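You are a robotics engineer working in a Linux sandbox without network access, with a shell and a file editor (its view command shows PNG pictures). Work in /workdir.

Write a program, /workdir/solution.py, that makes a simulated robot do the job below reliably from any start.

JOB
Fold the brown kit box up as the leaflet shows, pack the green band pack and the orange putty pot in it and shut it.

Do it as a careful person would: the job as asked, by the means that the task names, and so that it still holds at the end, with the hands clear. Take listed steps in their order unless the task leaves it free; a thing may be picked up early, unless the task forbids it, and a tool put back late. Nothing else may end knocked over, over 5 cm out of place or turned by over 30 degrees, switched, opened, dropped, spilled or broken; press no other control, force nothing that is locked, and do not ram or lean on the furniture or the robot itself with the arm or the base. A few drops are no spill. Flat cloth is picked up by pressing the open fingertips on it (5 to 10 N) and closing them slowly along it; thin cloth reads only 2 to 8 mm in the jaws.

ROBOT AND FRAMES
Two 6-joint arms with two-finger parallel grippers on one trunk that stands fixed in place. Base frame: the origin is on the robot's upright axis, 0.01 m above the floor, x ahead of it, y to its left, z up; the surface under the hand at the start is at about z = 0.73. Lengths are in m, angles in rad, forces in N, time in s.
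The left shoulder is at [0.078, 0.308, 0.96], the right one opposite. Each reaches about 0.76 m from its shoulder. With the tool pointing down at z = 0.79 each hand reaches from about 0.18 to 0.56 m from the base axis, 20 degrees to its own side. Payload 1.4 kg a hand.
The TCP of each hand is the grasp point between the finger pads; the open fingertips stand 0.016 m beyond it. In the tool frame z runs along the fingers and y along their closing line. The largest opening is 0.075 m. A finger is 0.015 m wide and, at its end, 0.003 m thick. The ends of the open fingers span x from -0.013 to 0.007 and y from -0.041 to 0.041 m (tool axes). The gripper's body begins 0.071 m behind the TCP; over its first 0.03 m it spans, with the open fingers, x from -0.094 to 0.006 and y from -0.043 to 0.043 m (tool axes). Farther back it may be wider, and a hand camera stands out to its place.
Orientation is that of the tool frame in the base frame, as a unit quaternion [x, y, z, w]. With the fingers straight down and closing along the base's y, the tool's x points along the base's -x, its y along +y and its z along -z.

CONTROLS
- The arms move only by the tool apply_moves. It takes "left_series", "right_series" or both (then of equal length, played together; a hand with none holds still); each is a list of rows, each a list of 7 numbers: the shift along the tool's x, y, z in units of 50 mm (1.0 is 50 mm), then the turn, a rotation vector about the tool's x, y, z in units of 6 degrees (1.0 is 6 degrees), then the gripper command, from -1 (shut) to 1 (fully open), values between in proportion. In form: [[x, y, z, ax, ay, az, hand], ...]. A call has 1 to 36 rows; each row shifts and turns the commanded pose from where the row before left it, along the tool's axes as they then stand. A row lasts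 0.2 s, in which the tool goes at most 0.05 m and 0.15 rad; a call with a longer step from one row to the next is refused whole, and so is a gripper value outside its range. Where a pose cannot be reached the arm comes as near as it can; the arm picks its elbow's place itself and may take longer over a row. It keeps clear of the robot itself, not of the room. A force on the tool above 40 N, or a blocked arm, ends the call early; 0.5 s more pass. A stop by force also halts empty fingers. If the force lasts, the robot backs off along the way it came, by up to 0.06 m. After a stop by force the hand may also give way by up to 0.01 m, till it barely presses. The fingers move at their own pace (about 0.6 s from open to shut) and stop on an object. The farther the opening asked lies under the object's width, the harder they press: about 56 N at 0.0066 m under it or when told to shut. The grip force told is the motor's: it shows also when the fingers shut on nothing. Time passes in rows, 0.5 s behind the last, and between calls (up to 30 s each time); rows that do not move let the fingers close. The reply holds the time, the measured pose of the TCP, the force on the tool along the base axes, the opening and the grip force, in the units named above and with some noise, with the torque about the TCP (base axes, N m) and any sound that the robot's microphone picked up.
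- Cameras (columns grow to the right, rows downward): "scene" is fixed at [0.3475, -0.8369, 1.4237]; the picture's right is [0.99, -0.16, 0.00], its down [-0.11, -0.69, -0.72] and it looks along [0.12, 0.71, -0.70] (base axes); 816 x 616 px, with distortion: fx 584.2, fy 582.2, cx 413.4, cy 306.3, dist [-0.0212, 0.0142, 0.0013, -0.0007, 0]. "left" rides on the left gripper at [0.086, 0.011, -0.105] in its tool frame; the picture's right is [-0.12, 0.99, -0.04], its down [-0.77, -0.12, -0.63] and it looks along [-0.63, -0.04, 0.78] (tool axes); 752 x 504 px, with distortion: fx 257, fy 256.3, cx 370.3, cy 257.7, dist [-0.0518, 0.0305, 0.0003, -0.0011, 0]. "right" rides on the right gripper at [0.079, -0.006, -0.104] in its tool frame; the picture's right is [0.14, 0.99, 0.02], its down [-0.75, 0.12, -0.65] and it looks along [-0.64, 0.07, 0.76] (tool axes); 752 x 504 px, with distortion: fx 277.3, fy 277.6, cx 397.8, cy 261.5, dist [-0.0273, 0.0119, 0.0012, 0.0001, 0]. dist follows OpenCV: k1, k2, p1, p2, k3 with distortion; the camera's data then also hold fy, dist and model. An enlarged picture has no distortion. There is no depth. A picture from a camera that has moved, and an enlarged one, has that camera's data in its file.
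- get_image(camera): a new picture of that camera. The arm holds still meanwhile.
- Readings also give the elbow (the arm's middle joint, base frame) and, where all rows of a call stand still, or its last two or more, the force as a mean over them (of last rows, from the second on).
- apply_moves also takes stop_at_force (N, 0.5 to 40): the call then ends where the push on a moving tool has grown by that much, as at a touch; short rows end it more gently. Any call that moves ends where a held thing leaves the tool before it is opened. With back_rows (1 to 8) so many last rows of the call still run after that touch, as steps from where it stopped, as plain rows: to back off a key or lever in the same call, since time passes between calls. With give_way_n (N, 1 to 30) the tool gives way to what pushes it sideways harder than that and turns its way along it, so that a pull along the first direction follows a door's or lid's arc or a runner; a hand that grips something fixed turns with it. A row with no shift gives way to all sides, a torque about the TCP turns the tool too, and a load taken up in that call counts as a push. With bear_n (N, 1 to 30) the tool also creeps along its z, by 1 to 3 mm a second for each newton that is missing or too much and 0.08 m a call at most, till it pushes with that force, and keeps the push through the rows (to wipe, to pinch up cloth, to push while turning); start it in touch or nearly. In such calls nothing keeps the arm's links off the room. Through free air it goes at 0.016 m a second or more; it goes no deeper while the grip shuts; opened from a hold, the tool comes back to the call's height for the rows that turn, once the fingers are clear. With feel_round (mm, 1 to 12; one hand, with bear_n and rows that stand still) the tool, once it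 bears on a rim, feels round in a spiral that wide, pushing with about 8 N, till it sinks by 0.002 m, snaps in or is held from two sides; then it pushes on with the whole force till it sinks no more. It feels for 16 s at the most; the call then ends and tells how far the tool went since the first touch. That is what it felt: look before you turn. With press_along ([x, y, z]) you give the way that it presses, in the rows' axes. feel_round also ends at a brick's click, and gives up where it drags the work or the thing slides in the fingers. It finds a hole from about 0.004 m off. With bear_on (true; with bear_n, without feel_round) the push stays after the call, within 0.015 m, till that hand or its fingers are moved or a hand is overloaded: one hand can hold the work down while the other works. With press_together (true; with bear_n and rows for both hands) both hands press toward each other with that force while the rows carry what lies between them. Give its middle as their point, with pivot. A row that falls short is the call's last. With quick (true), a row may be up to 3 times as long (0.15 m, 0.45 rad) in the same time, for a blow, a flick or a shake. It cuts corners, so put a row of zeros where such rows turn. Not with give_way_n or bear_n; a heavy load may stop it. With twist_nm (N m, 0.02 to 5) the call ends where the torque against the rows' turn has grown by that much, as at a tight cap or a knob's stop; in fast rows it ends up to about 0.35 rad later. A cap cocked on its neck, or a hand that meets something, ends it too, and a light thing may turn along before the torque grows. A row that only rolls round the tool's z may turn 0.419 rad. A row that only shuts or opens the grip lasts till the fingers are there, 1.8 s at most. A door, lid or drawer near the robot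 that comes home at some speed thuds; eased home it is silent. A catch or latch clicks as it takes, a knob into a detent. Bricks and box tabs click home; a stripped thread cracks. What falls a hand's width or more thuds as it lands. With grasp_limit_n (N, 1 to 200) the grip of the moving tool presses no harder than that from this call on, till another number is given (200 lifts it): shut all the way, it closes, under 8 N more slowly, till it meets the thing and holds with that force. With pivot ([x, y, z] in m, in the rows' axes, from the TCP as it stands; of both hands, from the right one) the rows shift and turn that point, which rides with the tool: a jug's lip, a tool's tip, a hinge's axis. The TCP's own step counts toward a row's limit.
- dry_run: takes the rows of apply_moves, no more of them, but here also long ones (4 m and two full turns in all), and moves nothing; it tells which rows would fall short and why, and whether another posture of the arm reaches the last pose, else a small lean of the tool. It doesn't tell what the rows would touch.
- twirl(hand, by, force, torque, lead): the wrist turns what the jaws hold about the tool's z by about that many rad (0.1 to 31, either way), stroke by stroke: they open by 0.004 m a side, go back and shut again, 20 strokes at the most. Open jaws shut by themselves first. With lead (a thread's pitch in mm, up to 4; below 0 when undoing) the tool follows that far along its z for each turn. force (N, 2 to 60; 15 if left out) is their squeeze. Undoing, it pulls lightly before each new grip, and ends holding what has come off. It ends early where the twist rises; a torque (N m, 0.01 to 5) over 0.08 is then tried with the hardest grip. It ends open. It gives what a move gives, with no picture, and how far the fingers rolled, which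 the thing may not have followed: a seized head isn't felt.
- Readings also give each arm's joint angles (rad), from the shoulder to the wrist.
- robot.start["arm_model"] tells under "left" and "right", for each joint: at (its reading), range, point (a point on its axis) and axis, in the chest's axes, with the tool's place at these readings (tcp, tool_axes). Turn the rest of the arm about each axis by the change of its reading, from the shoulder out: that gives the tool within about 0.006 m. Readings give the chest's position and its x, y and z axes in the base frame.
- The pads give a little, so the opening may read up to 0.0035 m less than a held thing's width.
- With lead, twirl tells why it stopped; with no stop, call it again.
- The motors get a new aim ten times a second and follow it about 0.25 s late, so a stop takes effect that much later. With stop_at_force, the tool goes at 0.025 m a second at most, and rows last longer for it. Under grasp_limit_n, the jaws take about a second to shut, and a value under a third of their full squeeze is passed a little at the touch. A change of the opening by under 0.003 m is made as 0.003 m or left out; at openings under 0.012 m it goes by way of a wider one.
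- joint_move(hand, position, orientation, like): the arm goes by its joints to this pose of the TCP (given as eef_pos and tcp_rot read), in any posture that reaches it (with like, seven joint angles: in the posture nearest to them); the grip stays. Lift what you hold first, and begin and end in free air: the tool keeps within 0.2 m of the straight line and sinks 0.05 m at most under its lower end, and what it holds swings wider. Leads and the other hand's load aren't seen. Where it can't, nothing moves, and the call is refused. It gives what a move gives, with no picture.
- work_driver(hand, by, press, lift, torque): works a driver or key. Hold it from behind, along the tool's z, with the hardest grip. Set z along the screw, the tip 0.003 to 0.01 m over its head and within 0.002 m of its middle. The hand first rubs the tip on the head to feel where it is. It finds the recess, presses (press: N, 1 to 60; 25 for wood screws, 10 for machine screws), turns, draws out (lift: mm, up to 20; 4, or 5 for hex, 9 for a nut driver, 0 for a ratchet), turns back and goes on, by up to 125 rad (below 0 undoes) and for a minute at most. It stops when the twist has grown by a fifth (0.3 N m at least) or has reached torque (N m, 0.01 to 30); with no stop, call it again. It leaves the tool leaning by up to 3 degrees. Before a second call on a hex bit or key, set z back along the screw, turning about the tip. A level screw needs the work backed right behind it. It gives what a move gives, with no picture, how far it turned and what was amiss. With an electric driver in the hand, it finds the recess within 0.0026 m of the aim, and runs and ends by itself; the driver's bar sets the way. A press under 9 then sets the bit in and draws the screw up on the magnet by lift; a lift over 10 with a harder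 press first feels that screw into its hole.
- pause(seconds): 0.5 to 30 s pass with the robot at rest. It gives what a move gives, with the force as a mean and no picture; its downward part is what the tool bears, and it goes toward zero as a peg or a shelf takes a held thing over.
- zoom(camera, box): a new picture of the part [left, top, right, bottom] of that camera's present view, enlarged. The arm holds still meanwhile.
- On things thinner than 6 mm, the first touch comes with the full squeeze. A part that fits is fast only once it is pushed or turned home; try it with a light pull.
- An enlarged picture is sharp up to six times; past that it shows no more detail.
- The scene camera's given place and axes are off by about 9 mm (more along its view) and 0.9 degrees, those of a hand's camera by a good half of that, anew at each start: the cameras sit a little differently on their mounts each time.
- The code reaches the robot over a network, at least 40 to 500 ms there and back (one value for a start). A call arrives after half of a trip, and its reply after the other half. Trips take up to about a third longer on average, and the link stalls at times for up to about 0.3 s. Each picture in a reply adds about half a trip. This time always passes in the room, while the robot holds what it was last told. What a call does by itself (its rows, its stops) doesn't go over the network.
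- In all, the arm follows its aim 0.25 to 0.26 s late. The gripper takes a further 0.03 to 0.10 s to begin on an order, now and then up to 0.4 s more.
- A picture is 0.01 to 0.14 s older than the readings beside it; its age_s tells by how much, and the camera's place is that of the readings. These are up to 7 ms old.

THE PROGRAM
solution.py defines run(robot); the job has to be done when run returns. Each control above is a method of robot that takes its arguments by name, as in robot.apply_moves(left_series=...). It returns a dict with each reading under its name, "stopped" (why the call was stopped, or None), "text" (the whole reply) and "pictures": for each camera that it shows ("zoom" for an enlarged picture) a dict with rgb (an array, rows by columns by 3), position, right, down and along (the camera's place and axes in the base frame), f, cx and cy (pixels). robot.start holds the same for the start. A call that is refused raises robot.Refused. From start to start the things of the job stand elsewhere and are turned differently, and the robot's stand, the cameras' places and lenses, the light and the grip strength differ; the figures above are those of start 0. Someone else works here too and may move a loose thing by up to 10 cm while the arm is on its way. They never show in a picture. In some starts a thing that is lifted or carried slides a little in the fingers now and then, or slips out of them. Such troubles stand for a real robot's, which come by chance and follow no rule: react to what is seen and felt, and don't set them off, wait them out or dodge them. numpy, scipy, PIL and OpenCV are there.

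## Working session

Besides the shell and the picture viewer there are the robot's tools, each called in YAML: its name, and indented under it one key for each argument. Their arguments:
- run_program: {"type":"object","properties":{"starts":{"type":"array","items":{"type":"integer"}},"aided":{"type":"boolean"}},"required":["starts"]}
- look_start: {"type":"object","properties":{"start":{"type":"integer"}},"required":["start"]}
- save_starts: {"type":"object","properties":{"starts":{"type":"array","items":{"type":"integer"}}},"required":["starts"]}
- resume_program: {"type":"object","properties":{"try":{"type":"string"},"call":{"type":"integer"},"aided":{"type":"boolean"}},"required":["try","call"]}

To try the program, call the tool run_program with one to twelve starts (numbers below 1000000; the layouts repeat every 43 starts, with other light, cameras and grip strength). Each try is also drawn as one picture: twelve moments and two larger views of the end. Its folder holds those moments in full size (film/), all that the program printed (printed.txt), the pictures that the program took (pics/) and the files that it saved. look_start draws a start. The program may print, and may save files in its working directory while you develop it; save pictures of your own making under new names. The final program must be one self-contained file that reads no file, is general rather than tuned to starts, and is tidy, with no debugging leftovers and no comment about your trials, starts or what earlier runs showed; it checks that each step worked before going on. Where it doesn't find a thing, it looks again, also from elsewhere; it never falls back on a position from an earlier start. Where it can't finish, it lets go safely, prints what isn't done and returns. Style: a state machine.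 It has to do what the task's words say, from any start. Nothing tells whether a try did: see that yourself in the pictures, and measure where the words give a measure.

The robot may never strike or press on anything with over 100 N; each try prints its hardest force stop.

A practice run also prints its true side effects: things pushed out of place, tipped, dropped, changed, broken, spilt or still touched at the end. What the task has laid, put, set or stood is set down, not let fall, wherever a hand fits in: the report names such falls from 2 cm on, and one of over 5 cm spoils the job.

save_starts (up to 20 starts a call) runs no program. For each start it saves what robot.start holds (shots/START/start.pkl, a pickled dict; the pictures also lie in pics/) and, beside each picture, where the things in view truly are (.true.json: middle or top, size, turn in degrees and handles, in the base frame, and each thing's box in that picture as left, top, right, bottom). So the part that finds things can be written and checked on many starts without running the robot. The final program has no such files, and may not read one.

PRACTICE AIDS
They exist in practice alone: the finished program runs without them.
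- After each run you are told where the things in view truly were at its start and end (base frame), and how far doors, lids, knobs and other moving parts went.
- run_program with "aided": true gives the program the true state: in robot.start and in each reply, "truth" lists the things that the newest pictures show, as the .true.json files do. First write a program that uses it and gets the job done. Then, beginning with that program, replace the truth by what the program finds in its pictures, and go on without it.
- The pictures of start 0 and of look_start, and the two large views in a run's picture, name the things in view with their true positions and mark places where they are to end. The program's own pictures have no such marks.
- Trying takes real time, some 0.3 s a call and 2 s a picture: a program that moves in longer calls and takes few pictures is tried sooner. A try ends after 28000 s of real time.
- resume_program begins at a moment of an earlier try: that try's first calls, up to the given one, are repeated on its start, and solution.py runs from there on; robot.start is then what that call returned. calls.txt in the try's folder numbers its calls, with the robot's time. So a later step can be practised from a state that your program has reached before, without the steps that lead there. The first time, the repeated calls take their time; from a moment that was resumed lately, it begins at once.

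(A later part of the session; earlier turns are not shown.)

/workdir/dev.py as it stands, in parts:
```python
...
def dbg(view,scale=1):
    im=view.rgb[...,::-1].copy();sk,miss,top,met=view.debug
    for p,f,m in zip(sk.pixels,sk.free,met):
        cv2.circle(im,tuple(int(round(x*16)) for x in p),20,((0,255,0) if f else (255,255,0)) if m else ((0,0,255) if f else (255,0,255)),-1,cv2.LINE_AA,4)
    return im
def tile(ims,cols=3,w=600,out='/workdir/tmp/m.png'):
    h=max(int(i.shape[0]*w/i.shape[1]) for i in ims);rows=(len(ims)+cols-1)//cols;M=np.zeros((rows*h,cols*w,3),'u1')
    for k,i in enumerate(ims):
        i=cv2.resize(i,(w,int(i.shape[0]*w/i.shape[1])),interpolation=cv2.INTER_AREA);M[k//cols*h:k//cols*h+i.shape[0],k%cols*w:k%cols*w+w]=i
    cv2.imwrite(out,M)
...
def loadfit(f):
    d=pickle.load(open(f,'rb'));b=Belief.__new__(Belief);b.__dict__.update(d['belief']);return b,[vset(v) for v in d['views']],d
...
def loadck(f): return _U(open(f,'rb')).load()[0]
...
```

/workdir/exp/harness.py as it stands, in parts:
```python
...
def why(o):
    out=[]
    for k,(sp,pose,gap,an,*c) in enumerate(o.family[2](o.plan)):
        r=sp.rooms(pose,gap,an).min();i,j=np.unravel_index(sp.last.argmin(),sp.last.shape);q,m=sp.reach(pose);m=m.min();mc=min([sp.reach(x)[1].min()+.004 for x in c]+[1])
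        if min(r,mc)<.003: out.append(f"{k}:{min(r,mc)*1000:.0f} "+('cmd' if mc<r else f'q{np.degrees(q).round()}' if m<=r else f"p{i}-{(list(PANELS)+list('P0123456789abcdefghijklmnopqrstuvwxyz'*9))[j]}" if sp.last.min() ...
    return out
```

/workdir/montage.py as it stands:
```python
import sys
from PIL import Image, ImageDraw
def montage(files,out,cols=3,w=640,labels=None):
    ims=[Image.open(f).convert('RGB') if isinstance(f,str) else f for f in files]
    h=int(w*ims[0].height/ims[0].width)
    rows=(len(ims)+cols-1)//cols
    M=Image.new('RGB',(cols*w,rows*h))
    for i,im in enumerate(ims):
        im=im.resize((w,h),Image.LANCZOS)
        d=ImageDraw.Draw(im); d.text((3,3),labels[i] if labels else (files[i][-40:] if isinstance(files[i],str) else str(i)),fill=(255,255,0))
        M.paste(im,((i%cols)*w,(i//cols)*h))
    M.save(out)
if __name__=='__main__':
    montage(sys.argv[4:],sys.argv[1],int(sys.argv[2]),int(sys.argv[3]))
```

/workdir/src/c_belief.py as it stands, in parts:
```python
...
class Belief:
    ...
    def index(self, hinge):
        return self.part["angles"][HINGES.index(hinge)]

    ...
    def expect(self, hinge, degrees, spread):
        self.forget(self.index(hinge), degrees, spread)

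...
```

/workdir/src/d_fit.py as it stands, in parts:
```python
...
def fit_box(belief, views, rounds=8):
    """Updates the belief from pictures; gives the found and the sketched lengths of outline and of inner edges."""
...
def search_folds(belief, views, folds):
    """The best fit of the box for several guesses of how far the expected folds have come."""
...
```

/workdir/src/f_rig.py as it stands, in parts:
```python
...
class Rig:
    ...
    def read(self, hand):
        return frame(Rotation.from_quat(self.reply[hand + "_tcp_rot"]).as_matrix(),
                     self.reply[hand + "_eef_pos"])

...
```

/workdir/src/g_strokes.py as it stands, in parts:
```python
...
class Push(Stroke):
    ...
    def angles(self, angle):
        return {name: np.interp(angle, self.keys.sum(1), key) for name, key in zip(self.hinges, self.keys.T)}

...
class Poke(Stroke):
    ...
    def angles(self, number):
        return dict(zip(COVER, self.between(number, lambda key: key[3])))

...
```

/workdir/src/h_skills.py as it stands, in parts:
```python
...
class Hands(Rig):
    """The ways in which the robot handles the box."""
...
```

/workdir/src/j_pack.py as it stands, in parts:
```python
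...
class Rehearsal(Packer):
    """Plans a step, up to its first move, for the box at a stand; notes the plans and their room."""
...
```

```bash
cd /workdir && cat src/e_room.py; sed -n '/^# The robot/,$p' src/a_geom.py
```

```text
# ----------------------------------------------------------------------------
# Room to move
# ----------------------------------------------------------------------------

DIRECTIONS = np.array([heading(137.5 * i) * np.sqrt(1 - z * z) + z * Z
                       for i, z in enumerate(np.linspace(0.005, 0.995, 90))] + [X, Y, Z])
AMPLE, ENOUGH, TIGHT, HOPELESS = 20 * MM, 3 * MM, -4.5 * MM, -60 * MM
ARM_CLEARANCE = 14 * MM
MOST_STRAIN = 0.12
FINGER_PARTS = 6
ASIDE = [heading(bearing) * distance for distance in (0.04, 0.08, 0.13) for bearing in range(0, 360, 45)]
CHANCE = np.random.default_rng(0)


class Trouble(Exception):
    """A step did not work."""


class NoRoom(Trouble):
    """A step cannot be made where things now stand."""


def extents(parts, directions):
    along = parts.transpose(1, 0, 2).astype(np.float32) @ directions
    return along.min(0), along.max(0)


def distances(these, those):
    """The gaps between two sets of convex pieces that are given by their extents."""
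    return np.maximum(these[0][:, None] - those[1], those[0] - these[1][:, None]).max(2)


class Space:
    """What one arm has to keep clear of: the box, and convex pieces with the distances to be kept."""

    def __init__(self, hand, offsets, box, angles, pieces, touching):
        self.hand, self.offsets, self.box, self.angles, self.touching = hand, offsets, box, angles, touching
        faces = [unit(np.cross(piece[1] - piece[0], Z)) for piece, _ in pieces if np.ptp(piece[:, :2]) > 1]
        self.directions = np.vstack([DIRECTIONS, box[:3, :2].T, *faces]).T.astype(np.float32)
        self.pieces = np.concatenate([extents(piece[None], self.directions) for piece, _ in pieces], 1)
        self.needs = np.array([np.broadcast_to(need, 2) for _, need in pieces]).T
        self.load = np.zeros((0, 8, 3))
        self.folded = functools.lru_cache(50)(self.fold)

    def fold(self, changes):
        """The extents of all pieces with the box so folded, and the distances that each arm part keeps."""
        frames = panel_frames({**self.angles, **dict(changes)})
        slabs = np.array([apply(self.box @ frames[name], panel.slab) for name, panel in PANELS.items()])
        fingers = [-1 if name in self.touching or pose[2, 2] > 0.99 > 100 * pose[2, 3] else 5 * MM
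                   for name, pose in frames.items()]
        needs = np.c_[[fingers, [4 * MM] * len(PANELS)], self.needs]
        others = len(hand_parts(0.0)) + len(LINK_PARTS) + len(self.load) - FINGER_PARTS
        return (np.concatenate([extents(slabs, self.directions), self.pieces], 1),
                np.repeat(needs, (FINGER_PARTS, others), 0))

    def reach(self, pose):
        """The joints for a pose, and their margins to the limits, counted like distances."""
        joints, stretch = solve_joints(self.hand, pose)
        both = np.array([joints, joints + self.offsets])
        margins = np.minimum(both - JOINT_LOW, JOINT_HIGH - both).min(0)
        return joints, np.append(margins * 0.1, stretch) - 5 * MM

    def rooms(self, pose, gap, angles=()):
        """The spare distances of the arm at this pose: to its limits, to the table and to each piece."""
        joints, margins = self.reach(pose)
        parts = np.concatenate([arm_parts(self.hand, pose, round(gap, 3), joints), apply(pose, self.load)])
        pieces, needs = self.folded(tuple(dict(angles).items()))
        self.last = distances(extents(parts, self.directions), pieces) - needs
        return np.r_[margins, parts[4:, :, 2].min() - self.box[2, 3] - 6 * MM, self.last.min(0)]

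    def room(self, pose, gap):
        return self.rooms(pose, gap).min()

    def sweep(self, corners):
        """The poses along straight lines in joint space."""
        for a, b in zip(corners, corners[1:]):
            count = int(np.abs((b - a) * [3, 3, 2, 1.5, 1.5, 1]).max() / 0.13) + 1
            for share in np.arange(1, count + 1) / count:
                yield forward(self.hand, a + (b - a) * share)

    def route(self, start, goal, gap):
        """Poses that lead through free air from start to goal."""
        def joints(pose):
            return solve_joints(self.hand, pose)[0]

        ends = joints(start), joints(goal)
        if self.room(goal, gap) < 3 * TIGHT:
            raise Trouble("the %s hand's way is barred" % self.hand)
        ends_room = [min(self.room(pose, gap), 10 * MM) - 3 * MM for pose in (start, goal)]

        def shortfall(pose):
            return min(10 * MM, *(room + 0.1 * np.linalg.norm(pose[:3, 3] - end[:3, 3])
                                  for room, end in zip(ends_room, (start, goal)))) - self.room(pose, gap)

        def detours():
            yield []
            for height in (0.03, 0.06, 0.1, 0.15):
                over = [joints(shifted(pose, height * Z)) for pose in (start, goal)]
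                yield from (over[:1], over[1:], over)
            for way, height in itertools.product(ASIDE, (0.02, 0.06, 0.12)):
                out, back = ([joints(shifted(pose, way + up * Z)) for up in (0, height)] for pose in (start, goal))
                yield from (back[::-1], out, out + back[::-1])
            for spread in np.linspace(0.1, 0.6, 400):
                share = CHANCE.random()
                yield [end + (PARKED[self.hand] - end) * share * CHANCE.random(6) + CHANCE.normal(0, spread / 2, 6)
                       for end in ends]

        for detour in detours():
            corners = [ends[0], *detour, ends[1]]
            if all(shortfall(pose) <= 0 for pose in self.sweep(corners)):
                return list(self.sweep(corners))[:-1] + [goal]
        raise Trouble("the %s arm finds no free way" % self.hand)


PARKED = {"left": np.array([0.7, -0.05, 0.2, 1.2, 0.0, 0.0]),
          "right": np.array([-0.7, -0.05, 0.2, 1.2, 0.0, 0.0])}


class Option:
    """One way to use a hand: a plan that is made from numbers between bounds, and the room that it has.

    The plan's stands are the space, pose, opening and folds at which it needs room, and any command
    that goes beyond the pose.
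    """

    def __init__(self, family, shares):
        make, bounds, stands = self.family = family
        self.shares = np.clip(shares, 0, 1)
        self.plan = make(*(low + share * (high - low) for (low, high), share in zip(bounds, self.shares)))
        self.poses, rooms = [], [self.plan.spare]
        for space, pose, gap, angles, *commands in stands(self.plan):
            rooms.append(space.rooms(pose, gap, angles))
            for command in commands:
                strain = np.linalg.norm((command - pose)[:3, 3])
                rooms.append(np.append(space.reach(command)[1] + 4 * MM, (MOST_STRAIN - strain) / 3))
            self.poses += [(p, round(gap, 3)) for p in (pose, *commands)]
        self.rooms = np.concatenate(rooms)

    def extents(self):
        parts = np.concatenate([arm_parts(self.plan.hand, *pose) for pose in self.poses])
        return extents(parts, DIRECTIONS.T.astype(np.float32))


class Team:
    """An option for one hand, or one for each hand."""

    def __init__(self, options, pair_cost=None):
        self.options, self.pair_cost = options, pair_cost
        self.plans = [option.plan for option in options]
        self.shares = np.concatenate([option.shares for option in options])
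        rooms, costs = [option.rooms for option in options], [plan.cost for plan in self.plans]
        if len(options) == 2:
            apart = distances(*(option.extents for option in options)).min(1)
            rooms.append(apart.reshape(len(options[0].poses), -1).min(1) - ARM_CLEARANCE)
            costs.append(pair_cost(*self.plans) if pair_cost else 0)
        rooms = np.concatenate(rooms)
        self.room = rooms.min()
        self.misfit = np.r_[0.08 * np.maximum(1 - rooms / AMPLE, 0) ** 2, np.sqrt(np.add(costs, MM))]
        self.cost = self.misfit @ self.misfit

    def changed(self, change):
        changes = np.split(change, [len(self.options[0].shares)])
        return Team([Option(option.family, option.shares + part) if part.any() else option
                     for option, part in zip(self.options, changes)], self.pair_cost)

    def improved(self, steps):
        """The team after some damped Gauss-Newton steps."""
        if not steps or not len(self.shares):
            return self
        nudges = np.where(self.shares < 0.5, 0.01, -0.01)
        slopes = np.array([self.changed(nudge).misfit - self.misfit for nudge in np.diag(nudges)]).T / nudges
        slopes[:, (self.shares % 1 == 0) & (self.misfit @ slopes * nudges > 0)] = 0
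        for damping in (1, 8, 60, 400):
            normal = slopes.T @ slopes + damping * self.cost * np.eye(len(nudges))
            better = self.changed(-np.linalg.solve(normal, self.misfit @ slopes))
            if better.cost < 0.99 * self.cost:
                return better.improved(steps - 1)
        return self


def cheapest(teams, count):
    return sorted(teams, key=lambda team: team.cost)[:count]


def best_teams(firsts, seconds=(), pair_cost=None):
    """Searches families of options, for one hand or for two, for the most room at the least cost."""
    def draw(families, count, kept, steps):
        for family in families:
            drawn = CHANCE.normal(0.5, 0.3, (count if family[1] else 1, len(family[1])))
            for team in cheapest([Team([Option(family, shares)]) for shares in drawn], kept):
                if team.room > HOPELESS:
                    yield team.improved(steps)

    teams = [team for team in draw(firsts, 14, 2, 2) if team.room > HOPELESS / 3]
    if teams and seconds:
        teams = [Team(first.options + second.options, pair_cost) for second in draw(seconds, 120, 12, 1)
                 for first in teams if first.plans[0].hand != second.plans[0].hand]
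    for kept, steps in ((10, 1), (4, 3), (2, 10)):
        teams = [team.improved(steps) for team in cheapest(teams, kept)]
    return teams


def roomiest(*search):
    """The room of the best team, and its plans."""
    teams = []
    for earlier in range(3):
        teams = cheapest(teams + best_teams(*search), 1)
        if teams and teams[0].room > ENOUGH - earlier * 2.5 * MM:
            break
    log_team(teams)
    return (teams[0].room, teams[0].plans) if teams else (HOPELESS, None)
```

```bash
cd /workdir && ./L 077:13 545 580 -v | cut -c1-220; ls runs/077_start13 | head -5; ls runs/077_start13/pics | tail -30 | tr '\n' ' '; sed -n 566,573p runs/077_start13/calls.txt | cut -c1-200; cat dev.py; sed -n 95,218p src/a_geom.py
```

```text
/workdir/runs/077_start13
#552 t1028.8 right tip [3.5 -278.2 1.6] lag [-1.3 0.2 8.6] F [-0.6 0 8] gap 68.5 0.1 tilt [-1.3 -6.4]
#553 t1031.2 right tip [2.9 -249.4 4.3] lag [-1.6 -35 -2.8] F [2.5 -11.9 -0.5] gap 69.5 5.2 tilt [-1.6 -6.9]
#555 t1037.6 right tip [4.7 -192.9 105.2] lag [-1.8 -5.7 0.9] F [4.1 -1.1 -0.5] gap 68.8 1.2 tilt [-1.7 -12.4]
#558 fit r 0.82 [375 -30] 2 d [-4 0 -2] 0 rim=89/83 inner=89/96 lid=17/16 CK
#558 stand [375 -30 2] 0.6 0
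#558 planned Poke right lid at-0 f-1 p5 s0.1 g0 Clamp left front at-20 f1 p-3 l4 g32
#562 fit l 0.82 [376 -29] 3 d [-3 1 -2] 1 rim=89/83 inner=89/96
#567 fit r 0.61 [375 -29] 3 d [-4 1 -2] 1 rim=89/83 inner=89/96
#570 TROUBLE the fingers came down on the card
#579 fit lr 0.80 [379 -31] 2 d [0 -1 -2] 0 rim=89/83 inner=89/96
#579 stand [379 -31 2] -10.1 0
#579 stand [385 -31 3] -10.3 0
#579 stand [385 -31 -7] -5.6 0
#579 stand [385 -31 13] -5.1 0
#579 stand [410 -30 3] -10.2 0
#579 stand [360 -32 3] -10.3 0
#579 stand [385 -66 3] -10.1 0
#579 stand [385 4 3] -10.1 0
#579 stand [360 -32 -15] -10.8 0
#579 stand [410 -30 21] -9.5 0
#579 TROUBLE the hands have no room for the next step
calls.txt
ck020.pkl
ck045.pkl
ck070.pkl
ck103.pkl
583_right.json 583_right.png 584_zoom.json 584_zoom.png 589_left.json 589_left.png 597_right.json 597_right.png 612_right.json 612_right.png 616_left.json 616_left.png 621_right.json 621_right.png 631_left.json 631_left.png 634_right.json 634_right.png 638_left.json 638_left.png 641_right.json 641_right.png 645_left.json 645_left.png 648_right.json 648_right.png 651_left.json 651_left.png 655_right.json 655_right.png 566 1070.7 s apply_moves
567 1070.7 s get_image
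568 1071.7 s apply_moves
569 1072.5 s apply_moves
570 1074.5 s apply_moves
571 1077.1 s apply_moves
572 1079.5 s apply_moves
573 1086.8 s apply_moves
import glob,pickle,sys,json,time,os
for f in sorted(glob.glob('/workdir/src/[a-z]_*.py')): exec(compile(open(f).read(),f,'exec'))
np.set_printoptions(precision=2,suppress=True,linewidth=200)
def dbg(view,scale=1):
    im=view.rgb[...,::-1].copy();sk,miss,top,met=view.debug
    for p,f,m in zip(sk.pixels,sk.free,met):
        cv2.circle(im,tuple(int(round(x*16)) for x in p),20,((0,255,0) if f else (255,255,0)) if m else ((0,0,255) if f else (255,0,255)),-1,cv2.LINE_AA,4)
    return im
def tile(ims,cols=3,w=600,out='/workdir/tmp/m.png'):
    h=max(int(i.shape[0]*w/i.shape[1]) for i in ims);rows=(len(ims)+cols-1)//cols;M=np.zeros((rows*h,cols*w,3),'u1')
    for k,i in enumerate(ims):
        i=cv2.resize(i,(w,int(i.shape[0]*w/i.shape[1])),interpolation=cv2.INTER_AREA);M[k//cols*h:k//cols*h+i.shape[0],k%cols*w:k%cols*w+w]=i
    cv2.imwrite(out,M)
def vset(d):
    v=View.__new__(View);d=dict(d);v.rgb=cv2.imdecode(d.pop('jpg'),1);v.hidden=cv2.imdecode(d.pop('hid'),0);v.__dict__.update(d);v.smooth=cv2.GaussianBlur(v.rgb.astype(np.float32),(0,0),0.8)+8;return v
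def loadfit(f):
    d=pickle.load(open(f,'rb'));b=Belief.__new__(Belief);b.__dict__.update(d['belief']);return b,[vset(v) for v in d['views']],d
class _U(pickle.Unpickler):
    def persistent_load(s,p): return None if p[0]=='robot' else vset(p[1]) if p[0]=='view' else globals()[p[1]]
def loadck(f): return _U(open(f,'rb')).load()[0]
log=print
                         [0.339, 0, 0.324], [0.339, 0, 0.324]])
JOINT_AXES = np.array([Z, Y, Y, Y, Z, X])
JOINT_PIVOTS = [pivot(*joint) for joint in zip(JOINT_POINTS, JOINT_AXES)]
JOINT_LOW = np.array([-2.58, -1.536, -1.0, -1.536, -1.536, -2.059])
JOINT_HIGH = np.array([2.58, 2.059, 1.483, 1.536, 1.536, 2.059])
JOINT_USUAL = np.array([0, 0.5, 0.2, 0.7, 0, 0])
TOOL_AT_ZERO = frame(np.array([-Z, Y, X]).T, (0.5053, 0, 0.28))
WRIST = np.array([-0.044, 0, -0.1663])


def attitude(yaw, lean_to=0.0, lean=0.0):
    """Fingers down and turned by yaw, then the hand leant towards the heading lean_to."""
    return spin(heading(lean_to + 90), lean) @ spin(Z, yaw) @ DOWN


def tip_pose(point, rot, tip=TIP):
    return frame(rot, np.asarray(point, float) - rot @ tip)


def lowest_tip(rot, y=0.0):
    """The point across a fingertip's flat end that meets the table first."""
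    return np.array([0.0015 - 0.0055 * np.clip(rot[2, 0] * 20, -1, 1), y, TIP[2]])


def link_frames(hand, joints):
    out, pose = [], frame(None, SHOULDER[hand])
    for terms, angle in zip(JOINT_PIVOTS, joints):
        pose = pose @ turned(terms, angle)
        out.append(pose)
    return np.array(out)


def joint_lines(links):
    """A point on each joint's axis, and its direction."""
    points, axes = (np.einsum("nij,nj->ni", links[:, :3, :3], v) for v in (JOINT_POINTS, JOINT_AXES))
    return points + links[:, :3, 3], axes


def forward(hand, joints):
    return link_frames(hand, joints)[-1] @ TOOL_AT_ZERO


def solve_joints(hand, pose):
    """The joint angles for a tool pose, and by how much the arm could stretch further."""
    wrist = apply(pose, WRIST) - SHOULDER[hand]
    yaw = np.arctan2(wrist[1], wrist[0])
    rot = rodrigues(-yaw * Z) @ pose[:3, :3] @ TOOL_AT_ZERO[:3, :3].T
    pitch = np.arctan2(-rot[2, 0], rot[0, 0])
    swing = np.arcsin(np.clip(rot[1, 0], -1, 1))
    roll = np.arctan2(-rot[1, 2], rot[1, 1])
    out = np.hypot(*wrist[:2]) - 0.02 - 0.074 * np.cos(pitch)
    up = wrist[2] + 0.074 * np.sin(pitch)
    upper, fore, span = 0.264, np.hypot(0.245, 0.06), np.hypot(out, up)
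    cosine = (span ** 2 - upper ** 2 - fore ** 2) / (2 * upper * fore)
    bend = np.arccos(np.clip(cosine, -1, 1))
    shoulder = np.arctan2(out, up) - np.arctan2(fore * np.sin(bend), upper + fore * np.cos(bend))
    elbow = bend - np.arctan2(0.245, 0.06)
    joints = np.array([yaw, shoulder, elbow, pitch - shoulder - elbow, swing, roll])
    return joints, upper + fore - 0.004 - span


def within_reach(hand, pose):
    joints, stretch = solve_joints(hand, pose)
    allowed = np.clip(joints, JOINT_LOW + 0.02, JOINT_HIGH - 0.02)
    return pose if stretch > 0 and (allowed == joints).all() else forward(hand, allowed)


def block(xs, ys, zs):
    return np.array([(x, y, z) for x in xs for y in ys for z in zs], float)


@functools.lru_cache(200)
def hand_parts(gap):
    """Convex pieces of a hand in its tool frame: the fingers from their tips, body and camera."""
    levels = [(16, -4, 3), (-9, -27, 7.5), (-33, -50, 17), (-54, -92, 22), (-63, -92, 22)]
    parts = [np.vstack([block((back, 7), (0, sign * thick), (z,)) * MM + sign * gap / 2 * Y
                        for z, back, thick in pair])
             for pair in zip(levels, levels[1:]) for sign in (-1, 1)]
    parts.append(block((-94, 7), (-45, 45), (-63, -88)) * MM)
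    for first in (0, 45):
        parts.append(np.array([heading(a) * 30 + (-44, 0, z)
                               for a in range(first, 360, 90) for z in (-88, -195)]) * MM)
    parts.append(block((-20, 80), (-12, 12), (-112, -126)) * MM)
    parts.append(np.array([(x, y, z) for y in (-22, 22) for x, z in
                           ((70, -116), (91, -95), (112, -116), (91, -137))]) * MM)
    return np.array(parts)


LINK_PARTS = [(1, block((-15, 55), (-35, 35), (20, 300)) * MM),
              (2, block((-15, 90), (-45, 45), (230, 355)) * MM),
              (2, block((60, 295), (-30, 30), (295, 353)) * MM),
              (3, block((237, 345), (-35, 35), (296, 375)) * MM),
              (3, block((309, 369), (-30, 30), (355, 415)) * MM)]
LINK_MASSES = [(1, 1.5, (0.02, 0, 0.13)), (2, 1.0, (0.14, 0, 0.32)), (3, 0.47, (0.32, 0, 0.38)),
               (4, 0.4, (0.34, 0, 0.33)), (5, 0.6, (0.42, 0, 0.32))]


def arm_parts(hand, pose, gap, joints=None):
    links = link_frames(hand, solve_joints(hand, pose)[0] if joints is None else joints)
    return np.concatenate([apply(pose, hand_parts(gap)), [apply(links[i], p) for i, p in LINK_PARTS]])


def weight_torques(hand, joints):
    links = link_frames(hand, joints)
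    points, axes = joint_lines(links)
    torques = np.zeros(6)
    for index, mass, centre in LINK_MASSES:
        lever = apply(links[index], centre) - points
        moment = 9.8 * mass * (lever[:, 0] * axes[:, 1] - lever[:, 1] * axes[:, 0])
        torques[:index + 1] += moment[:index + 1]
    return torques


PLATFORM = ((-0.1, 0.185), (-0.46, 0.46), (0.845, 0.895))
JOINT_STIFFNESS = np.array([290.0, 290, 270, 9.2, 9.2, 9.2])


def pressing(hand, pose, force, point=TIP):
    """The command under which the soft arm, held at this pose, pushes with this force."""
    joints = solve_joints(hand, pose)[0]
    links = link_frames(hand, joints)
    points, axes = joint_lines(links)
    torques = cross(axes, apply(pose, point) - points) @ force
    return forward(hand, joints + torques / JOINT_STIFFNESS) @ inverse(links[-1] @ TOOL_AT_ZERO) @ pose
```

```bash
cd /workdir && cat > tmp/a1.py <<'E'
exec(open('/workdir/dev.py').read())
ims=[]
for f in sys.argv[1:]:
    b,views,d=loadfit(f)
    print({k:round(float(v)) for k,v in b.angles.items()});print({k:round(v['now']) for k,v in d['truth'].items() if 'now' in v})
    best=search_folds(b,views,d['folds']);print(best.share)
    fit_box(best.belief,views)
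    ims+=[dbg(v) for v in views]
tile(ims,2,752)
E
rm -f tmp/m.png; python3 tmp/a1.py runs/077_start13/fit567.pkl runs/077_start13/fit585.pkl runs/077_start7/fit549.pkl
```

```text
{'front': 89, 'rim': 89, 'inner': 89, 'back': -1, 'lid': 17, 'flap': 68, 'near': 90, 'near front ear': 89, 'near back ear': 90, 'near wing': 93, 'far': 89, 'far front ear': 89, 'far back ear': 92, 'far wing': 91}
{'rim': 83, 'inner': 96, 'front': 90, 'flap': 66, 'near front ear': 90, 'far front ear': 90, 'near': 91, 'lid': 15, 'far': 89, 'near wing': 92, 'far wing': 88, 'near back ear': 89}
0.6105734586373447
{'front': 89, 'rim': 89, 'inner': 89, 'back': -1, 'lid': 14, 'flap': 57, 'near': 90, 'near front ear': 89, 'near back ear': 90, 'near wing': 93, 'far': 89, 'far front ear': 89, 'far back ear': 92, 'far wing': 90}
{'rim': 83, 'inner': 96, 'front': 90, 'near': 91, 'far': 89, 'near front ear': 90, 'far front ear': 90, 'near back ear': 89, 'far back ear': 92, 'back': -1, 'lid': 14, 'near wing': 92}
0.8211333843925172
{'front': 89, 'rim': 57, 'inner': 122, 'back': 0, 'lid': 0, 'flap': 0, 'near': 88, 'near front ear': 90, 'near back ear': 88, 'near wing': 0, 'far': 88, 'far front ear': 90, 'far back ear': 97, 'far wing': 0}
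{'rim': 45, 'inner': 123, 'front': 90, 'near front ear': 90, 'far front ear': 90, 'near': 88, 'far': 88, 'near back ear': 88, 'far back ear': 96, 'back': 1, 'lid': 0}
0.39520958083832336
```

View /workdir/tmp/m.png

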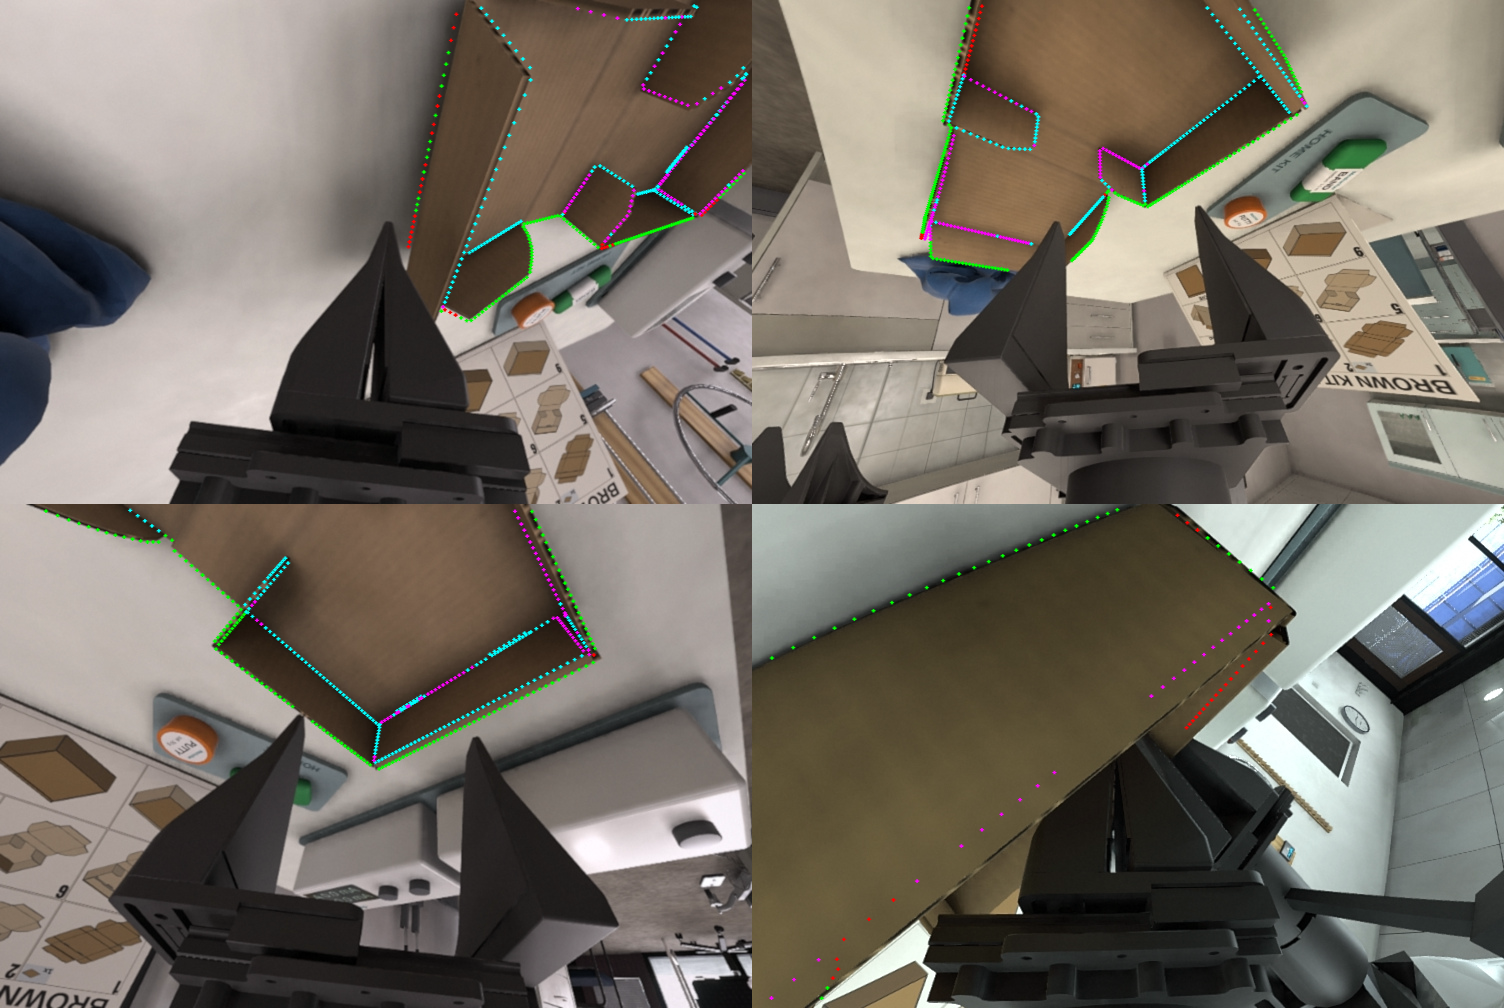

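```bash
cd /workdir && ./L 077:1 275 292 -v | cut -c1-420; ls runs/077_start1/fit28*; rm -f tmp/m.png; python3 tmp/a1.py runs/077_start1/fit286.pkl runs/077_start1/fit27[7-9].pkl
cat > tmp/a2.py <<'E'
exec(open('/workdir/dev.py').read())
H=open('/workdir/exp/harness.py').read();exec(H[H.index('def why'):])
def log_team(teams): print(*(teams and (round(teams[0].room * 1000, 1), round(teams[0].cost * 1000), *teams[0].plans, *[why(o) for o in teams[0].options])))
g=loadck('runs/077_start13/ck558.pkl')
for lid,flap in((17,68),(14,57),(14,45),(11,68),(20,75)):
    g.belief.expect('lid',lid,1);g.belief.expect('flap',flap,1);Rehearsal(g,g.belief.stand,Hands.raise_back)
E
python3 tmp/a2.py
```

```text
/workdir/runs/077_start1
#275 fit lr 0.81 [407 -113] 8 d [-4 3 -3] 1 
#275 stand [407 -113 8] 4.3 0
#275 planned Tuck left far at0 f-1 p-8 t-20 l-3 g40 Hold right [2 -136] lean [-0 -0] x [-0.5 0.9]
#277 fit r 0.68 [407 -112] 8 d [-4 4 -2] 1 
#283 t643.5 right tip [0.8 -136.1 -1] lag [-3.1 -0.1 3.5] F [-4.1 0.3 8.5] gap 0.0 42.8 tilt [0 -0.2]
#284 t644.8 right tip [0.4 -138.8 -1.4] lag [-4.2 11.7 9.7] F [1.4 -0.1 17] gap 0.0 43.0 tilt [0.1 0.3]
#286 fit l 0.67 [410 -114] 9 d [-1 2 -2] 2 
#289 TEXT stopped in row 5 (left hand): the force on the tool changed by as much as was asked; the commanded pose now lies on the row's line, as far along as the tool got ["stopped in row 5 (left hand): the force on the tool changed by as much as was asked; th
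#289 TROUBLE a move was cut short
runs/077_start1/fit286.pkl
{'front': 0, 'rim': 0, 'inner': 0, 'back': 0, 'lid': 0, 'flap': 0, 'near': 76, 'near front ear': -4, 'near back ear': 93, 'near wing': 0, 'far': 72, 'far front ear': 1, 'far back ear': 92, 'far wing': 0}
{'back': 0, 'far front ear': -1, 'lid': 0, 'far back ear': 92, 'near back ear': 95, 'far wing': 0, 'near wing': 0, 'rim': 0, 'front': 0, 'inner': 0, 'far': 75}
0.6732951441702308
{'front': 0, 'rim': 0, 'inner': 0, 'back': 0, 'lid': 0, 'flap': 0, 'near': 76, 'near front ear': -4, 'near back ear': 93, 'near wing': 0, 'far': 72, 'far front ear': 1, 'far back ear': 92, 'far wing': 0}
{'back': 0, 'lid': 0, 'far back ear': 92, 'near back ear': 95, 'far wing': 0, 'near wing': 0, 'far': 75, 'near': 75, 'flap': 2, 'front': 0, 'far front ear': -1}
0.6927644002979966
0.7 12 Poke right lid at1 f-1 p5 s-0.1 g0 Clamp left front at-13 f1 p-3 l6 g32 ['1:1 p8-flap'] []
-9.8 41 Poke right lid at0 f-1 p2 s0.1 g0 Clamp left front at-20 f1 p-10 l4 g32 ['1:-10 p7-flap'] []
-9.0 43 Poke right lid at-0 f-1 p3 s-0.2 g0 Clamp left front at20 f1 p3 l9 g32 ['1:-9 p7-flap', '2:-0 p8-flap'] []
-5.6 24 Poke right lid at1 f-1 p0 s0.0 g0 Clamp left front at-15 f1 p-5 l4 g32 ['1:-6 p8-flap'] []
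5.9 8 Poke right lid at0 f-1 p6 s0.2 g0 Clamp left front at-3 f1 p-1 l7 g32 [] []
```

View /workdir/tmp/m.png

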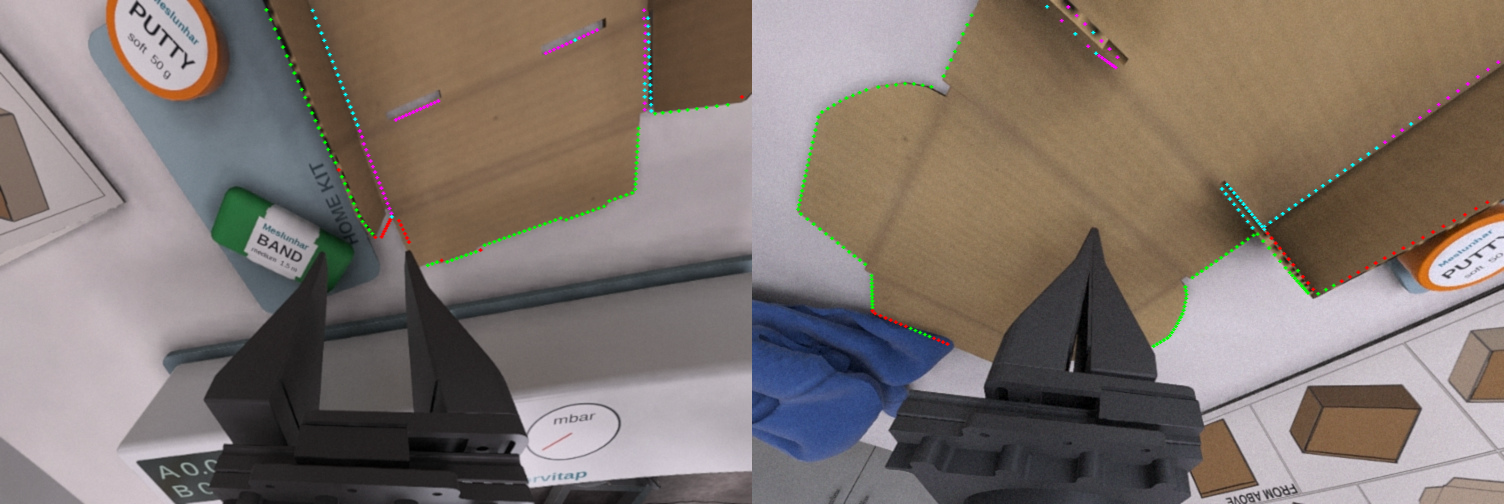

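```bash
cd /workdir && ls runs/077_start7/pics/*.png | head -40 | sed 's/.*pics.//' | tr '\n' ' '; cat tmp/top.py tmp/sh.py; python3 tmp/sh.py runs/077_start7 2>&1 | head -30
```

```text
000_left.png 000_right.png 000_scene.png 001_scene.png 002_left.png 003_right.png 007_right.png 010_right.png 012_right.png 018_left.png 021_left.png 023_left.png 027_scene.png 031_left.png 044_right.png 066_scene.png 067_left.png 068_right.png 071_right.png 073_right.png 076_right.png 082_left.png 084_left.png 087_left.png 091_scene.png 095_left.png 107_right.png 128_scene.png 129_left.png 130_right.png 132_right.png 135_right.png 137_right.png 142_left.png 144_left.png 146_left.png 150_scene.png 154_left.png 166_right.png 181_right.png import sys;sys.path.insert(0,'/workdir')
from dev import *
def truth(s):
    T={}
    for f in glob.glob(f'/workdir/shots/{s}/pics/*.true.json'):
        d=json.load(open(f))
        for t in (d if isinstance(d,list) else d.get('things',d)): T[t['name']]=t
    return T
if __name__=='__main__':
    ims=[]
    for s in range(20):
        st=pickle.load(open(f'/workdir/shots/{s}/start.pkl','rb'));T=truth(s);z=T['brown kit box']['centre'][2]
        v=View('scene',st['pictures']['scene'])
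        P=np.stack(list(np.meshgrid(np.arange(.1,.85,.0025),np.arange(.5,-.75,-.0025))),-1);P=np.dstack([P,np.full(P.shape[:2],z)])
        im=sample(v.rgb,v.pixels(apply(inverse(v.read),P)))[...,::-1].copy()
        for x in(.2,.4,.6):
            for y in(-.6,-.4,-.2,0,.2): cv2.drawMarker(im,(int((x-.1)*400),int((.5-y)*400)),(0,0,255),0,7)
        cv2.putText(im,str(s),(4,20),0,.7,(0,255,255),2);ims.append(im)
    tile(ims,7,270)
    for n,t in truth(0).items():
        if 'kit box' not in n and 'lead' not in n and 'plug' not in n: print(n,{k:v for k,v in t.items() if k in('centre','size','top','yaw')})
import pickle,glob,sys
for r in sys.argv[1:]:
    last=None
    for f in sorted(glob.glob(f'/workdir/runs/{r}/fit*.pkl')):
        T=pickle.load(open(f,'rb'))['truth'];t=T.get('blue shorts')
        if t and (last is None or max(abs(a-b) for a,b in zip(t['centre'],last))>.002):
            last=t['centre'];print(r,f[-7:-4],{k:v for k,v in t.items() if k not in('name','box')},T.get('B',{}).get('centre'),T.get('B',{}).get('yaw'))
```

```bash
cd /workdir && rm -f tmp/m.png; P=runs/077_start7/pics; python3 montage.py tmp/m.png 3 620 $P/010_right.png $P/044_right.png $P/073_right.png $P/107_right.png $P/135_right.png $P/132_right.png; python3 tmp/sh.py 077_start7 | cut -c1-420; ./L 077:7 34 101 -v | grep tip | cut -c1-150
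```

```text
077_start7 024 {'centre': [0.245, -0.577, 0.765], 'corners': [[0.293, -0.461, 0.733], [0.111, -0.592, 0.736], [0.181, -0.709, 0.737], [0.358, -0.653, 0.741]], 'top_z': 0.852, 'own_corners': [[0.196, -0.563, 0.733], [0.189, -0.683, 0.733], [0.295, -0.707, 0.737], [0.337, -0.562, 0.735]], 'lies_open': 0.19, 'neck': [0.255, -0.657, 0.733]} [0.295, -0.149, 0.733] 176.0
077_start7 124 {'centre': [0.247, -0.609, 0.761], 'corners': [[0.289, -0.477, 0.733], [0.105, -0.608, 0.733], [0.185, -0.746, 0.737], [0.361, -0.688, 0.741]], 'top_z': 0.827, 'own_corners': [[0.195, -0.58, 0.733], [0.192, -0.72, 0.733], [0.299, -0.743, 0.736], [0.339, -0.592, 0.735]], 'lies_open': 0.19, 'neck': [0.258, -0.693, 0.733]} [0.295, -0.151, 0.733] 176.0
077_start7 290 {'centre': [0.277, -0.579, 0.76], 'corners': [[0.368, -0.463, 0.734], [0.145, -0.526, 0.733], [0.179, -0.726, 0.739], [0.351, -0.704, 0.744]], 'top_z': 0.827, 'own_corners': [[0.239, -0.529, 0.733], [0.19, -0.701, 0.733], [0.282, -0.728, 0.737], [0.365, -0.601, 0.735]], 'lies_open': 0.21, 'neck': [0.256, -0.664, 0.733]} [0.365, -0.118, 0.733] -166.0
#37 t90.6 right tip [5.2 -307.3 4.2] lag [-2.6 0.5 1.4] F [-1.2 5 9.3] gap 44.9 0.1 tilt [0.4 28.3]
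#38 t91.7 right tip [6.2 -307.6 5.9] lag [-1.6 0.2 -1.3] F [0.7 0.4 -3.7] gap 44.9 0.0 tilt [0.2 28.3]
#39 t93.2 right tip [4.3 -323.1 6.7] lag [-3.4 0.4 -0.4] F [1.4 1 -2.3] gap 44.9 0.0 tilt [0.7 28.5]
#40 t94.5 right tip [4.5 -331 6.9] lag [-3.3 0.4 -0.4] F [0.4 1.9 -1.7] gap 44.9 0.0 tilt [0.7 28.4]
#41 t95.8 right tip [4.2 -338.1 6.6] lag [-3.6 1.2 -0.7] F [1.9 3.9 -0.6] gap 44.9 0.1 tilt [0.7 28.3]
#42 t96.9 right tip [4.6 -342 6.7] lag [-3.3 1.5 -0.8] F [1.8 3.7 1.8] gap 44.9 0.0 tilt [0.5 28.2]
#43 t98.0 right tip [4.6 -347.8 7.2] lag [-3.3 -0.1 -0.5] F [-0.3 2.7 0.2] gap 44.9 0.1 tilt [0.5 28.5]
#44 t99.1 right tip [4.8 -347.7 7.2] lag [-3 -0.3 -0.4] F [-0.2 2.3 1.6] gap 44.9 0.1 tilt [0.4 28.3]
#45 t100.2 right tip [4.8 -347.7 7.2] lag [-3 -0.5 -0.2] F [-0 1.8 -0.1] gap 44.9 0.1 tilt [0.4 28.3] CK50
#81 t202.6 left tip [19.8 65.5 -1.8] lag [-1.1 -0.4 6.3] F [-0.6 -0.9 6.5] gap 0.0 44.8 tilt [1.7 -1]
#82 t203.9 left tip [18.4 64.9 -1.7] lag [4 9.2 12.6] F [1.6 -3.9 15.7] gap 0.0 44.6 tilt [1.9 -0.6]
#88 t213.9 right tip [-2.8 -301.6 1.4] lag [-1.7 2.9 1.4] F [-1.7 0.3 8.8] gap 44.9 0.2 tilt [0.3 12.7]
#89 t215.0 right tip [-2.2 -301.9 2.4] lag [-1 2.7 -1.9] F [0.8 -1.4 -0.8] gap 44.9 0.1 tilt [0.3 12.8]
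#90 t216.7 right tip [-0.5 -321.7 4.4] lag [0.1 1.8 0] F [-2.6 3.5 1.6] gap 44.9 0.1 tilt [0.2 13.2]
#91 t218.0 right tip [-1.1 -329.7 4.8] lag [-0.6 2.8 0.4] F [-2.5 3.7 2.4] gap 44.9 0.8 tilt [0.2 13.6]
#92 t219.3 right tip [-1.1 -337.7 4.3] lag [-0.8 4.1 -0.1] F [-2.1 4.2 2.5] gap 44.9 0.1 tilt [0.4 13.2]
#93 t220.4 right tip [-1 -342.6 4.1] lag [-1.1 4.6 -0.4] F [-1.6 4.6 2.5] gap 44.9 0.1 tilt [0.4 13.4]
#94 t221.5 right tip [-1.4 -348.5 3.8] lag [-1.7 3.9 -0.8] F [-1.5 4.4 2.6] gap 44.9 0.1 tilt [0.4 13.5]
#95 t222.6 right tip [-1.3 -348.5 3.8] lag [-1.6 3.8 -0.8] F [-2.3 3.4 3] gap 44.9 0.1 tilt [0.4 13.5]
#96 t223.7 right tip [-1.3 -348.5 3.8] lag [-1.5 3.7 -0.7] F [-1.7 4.6 2.7] gap 44.9 0.1 tilt [0.4 13.5] CK101
```

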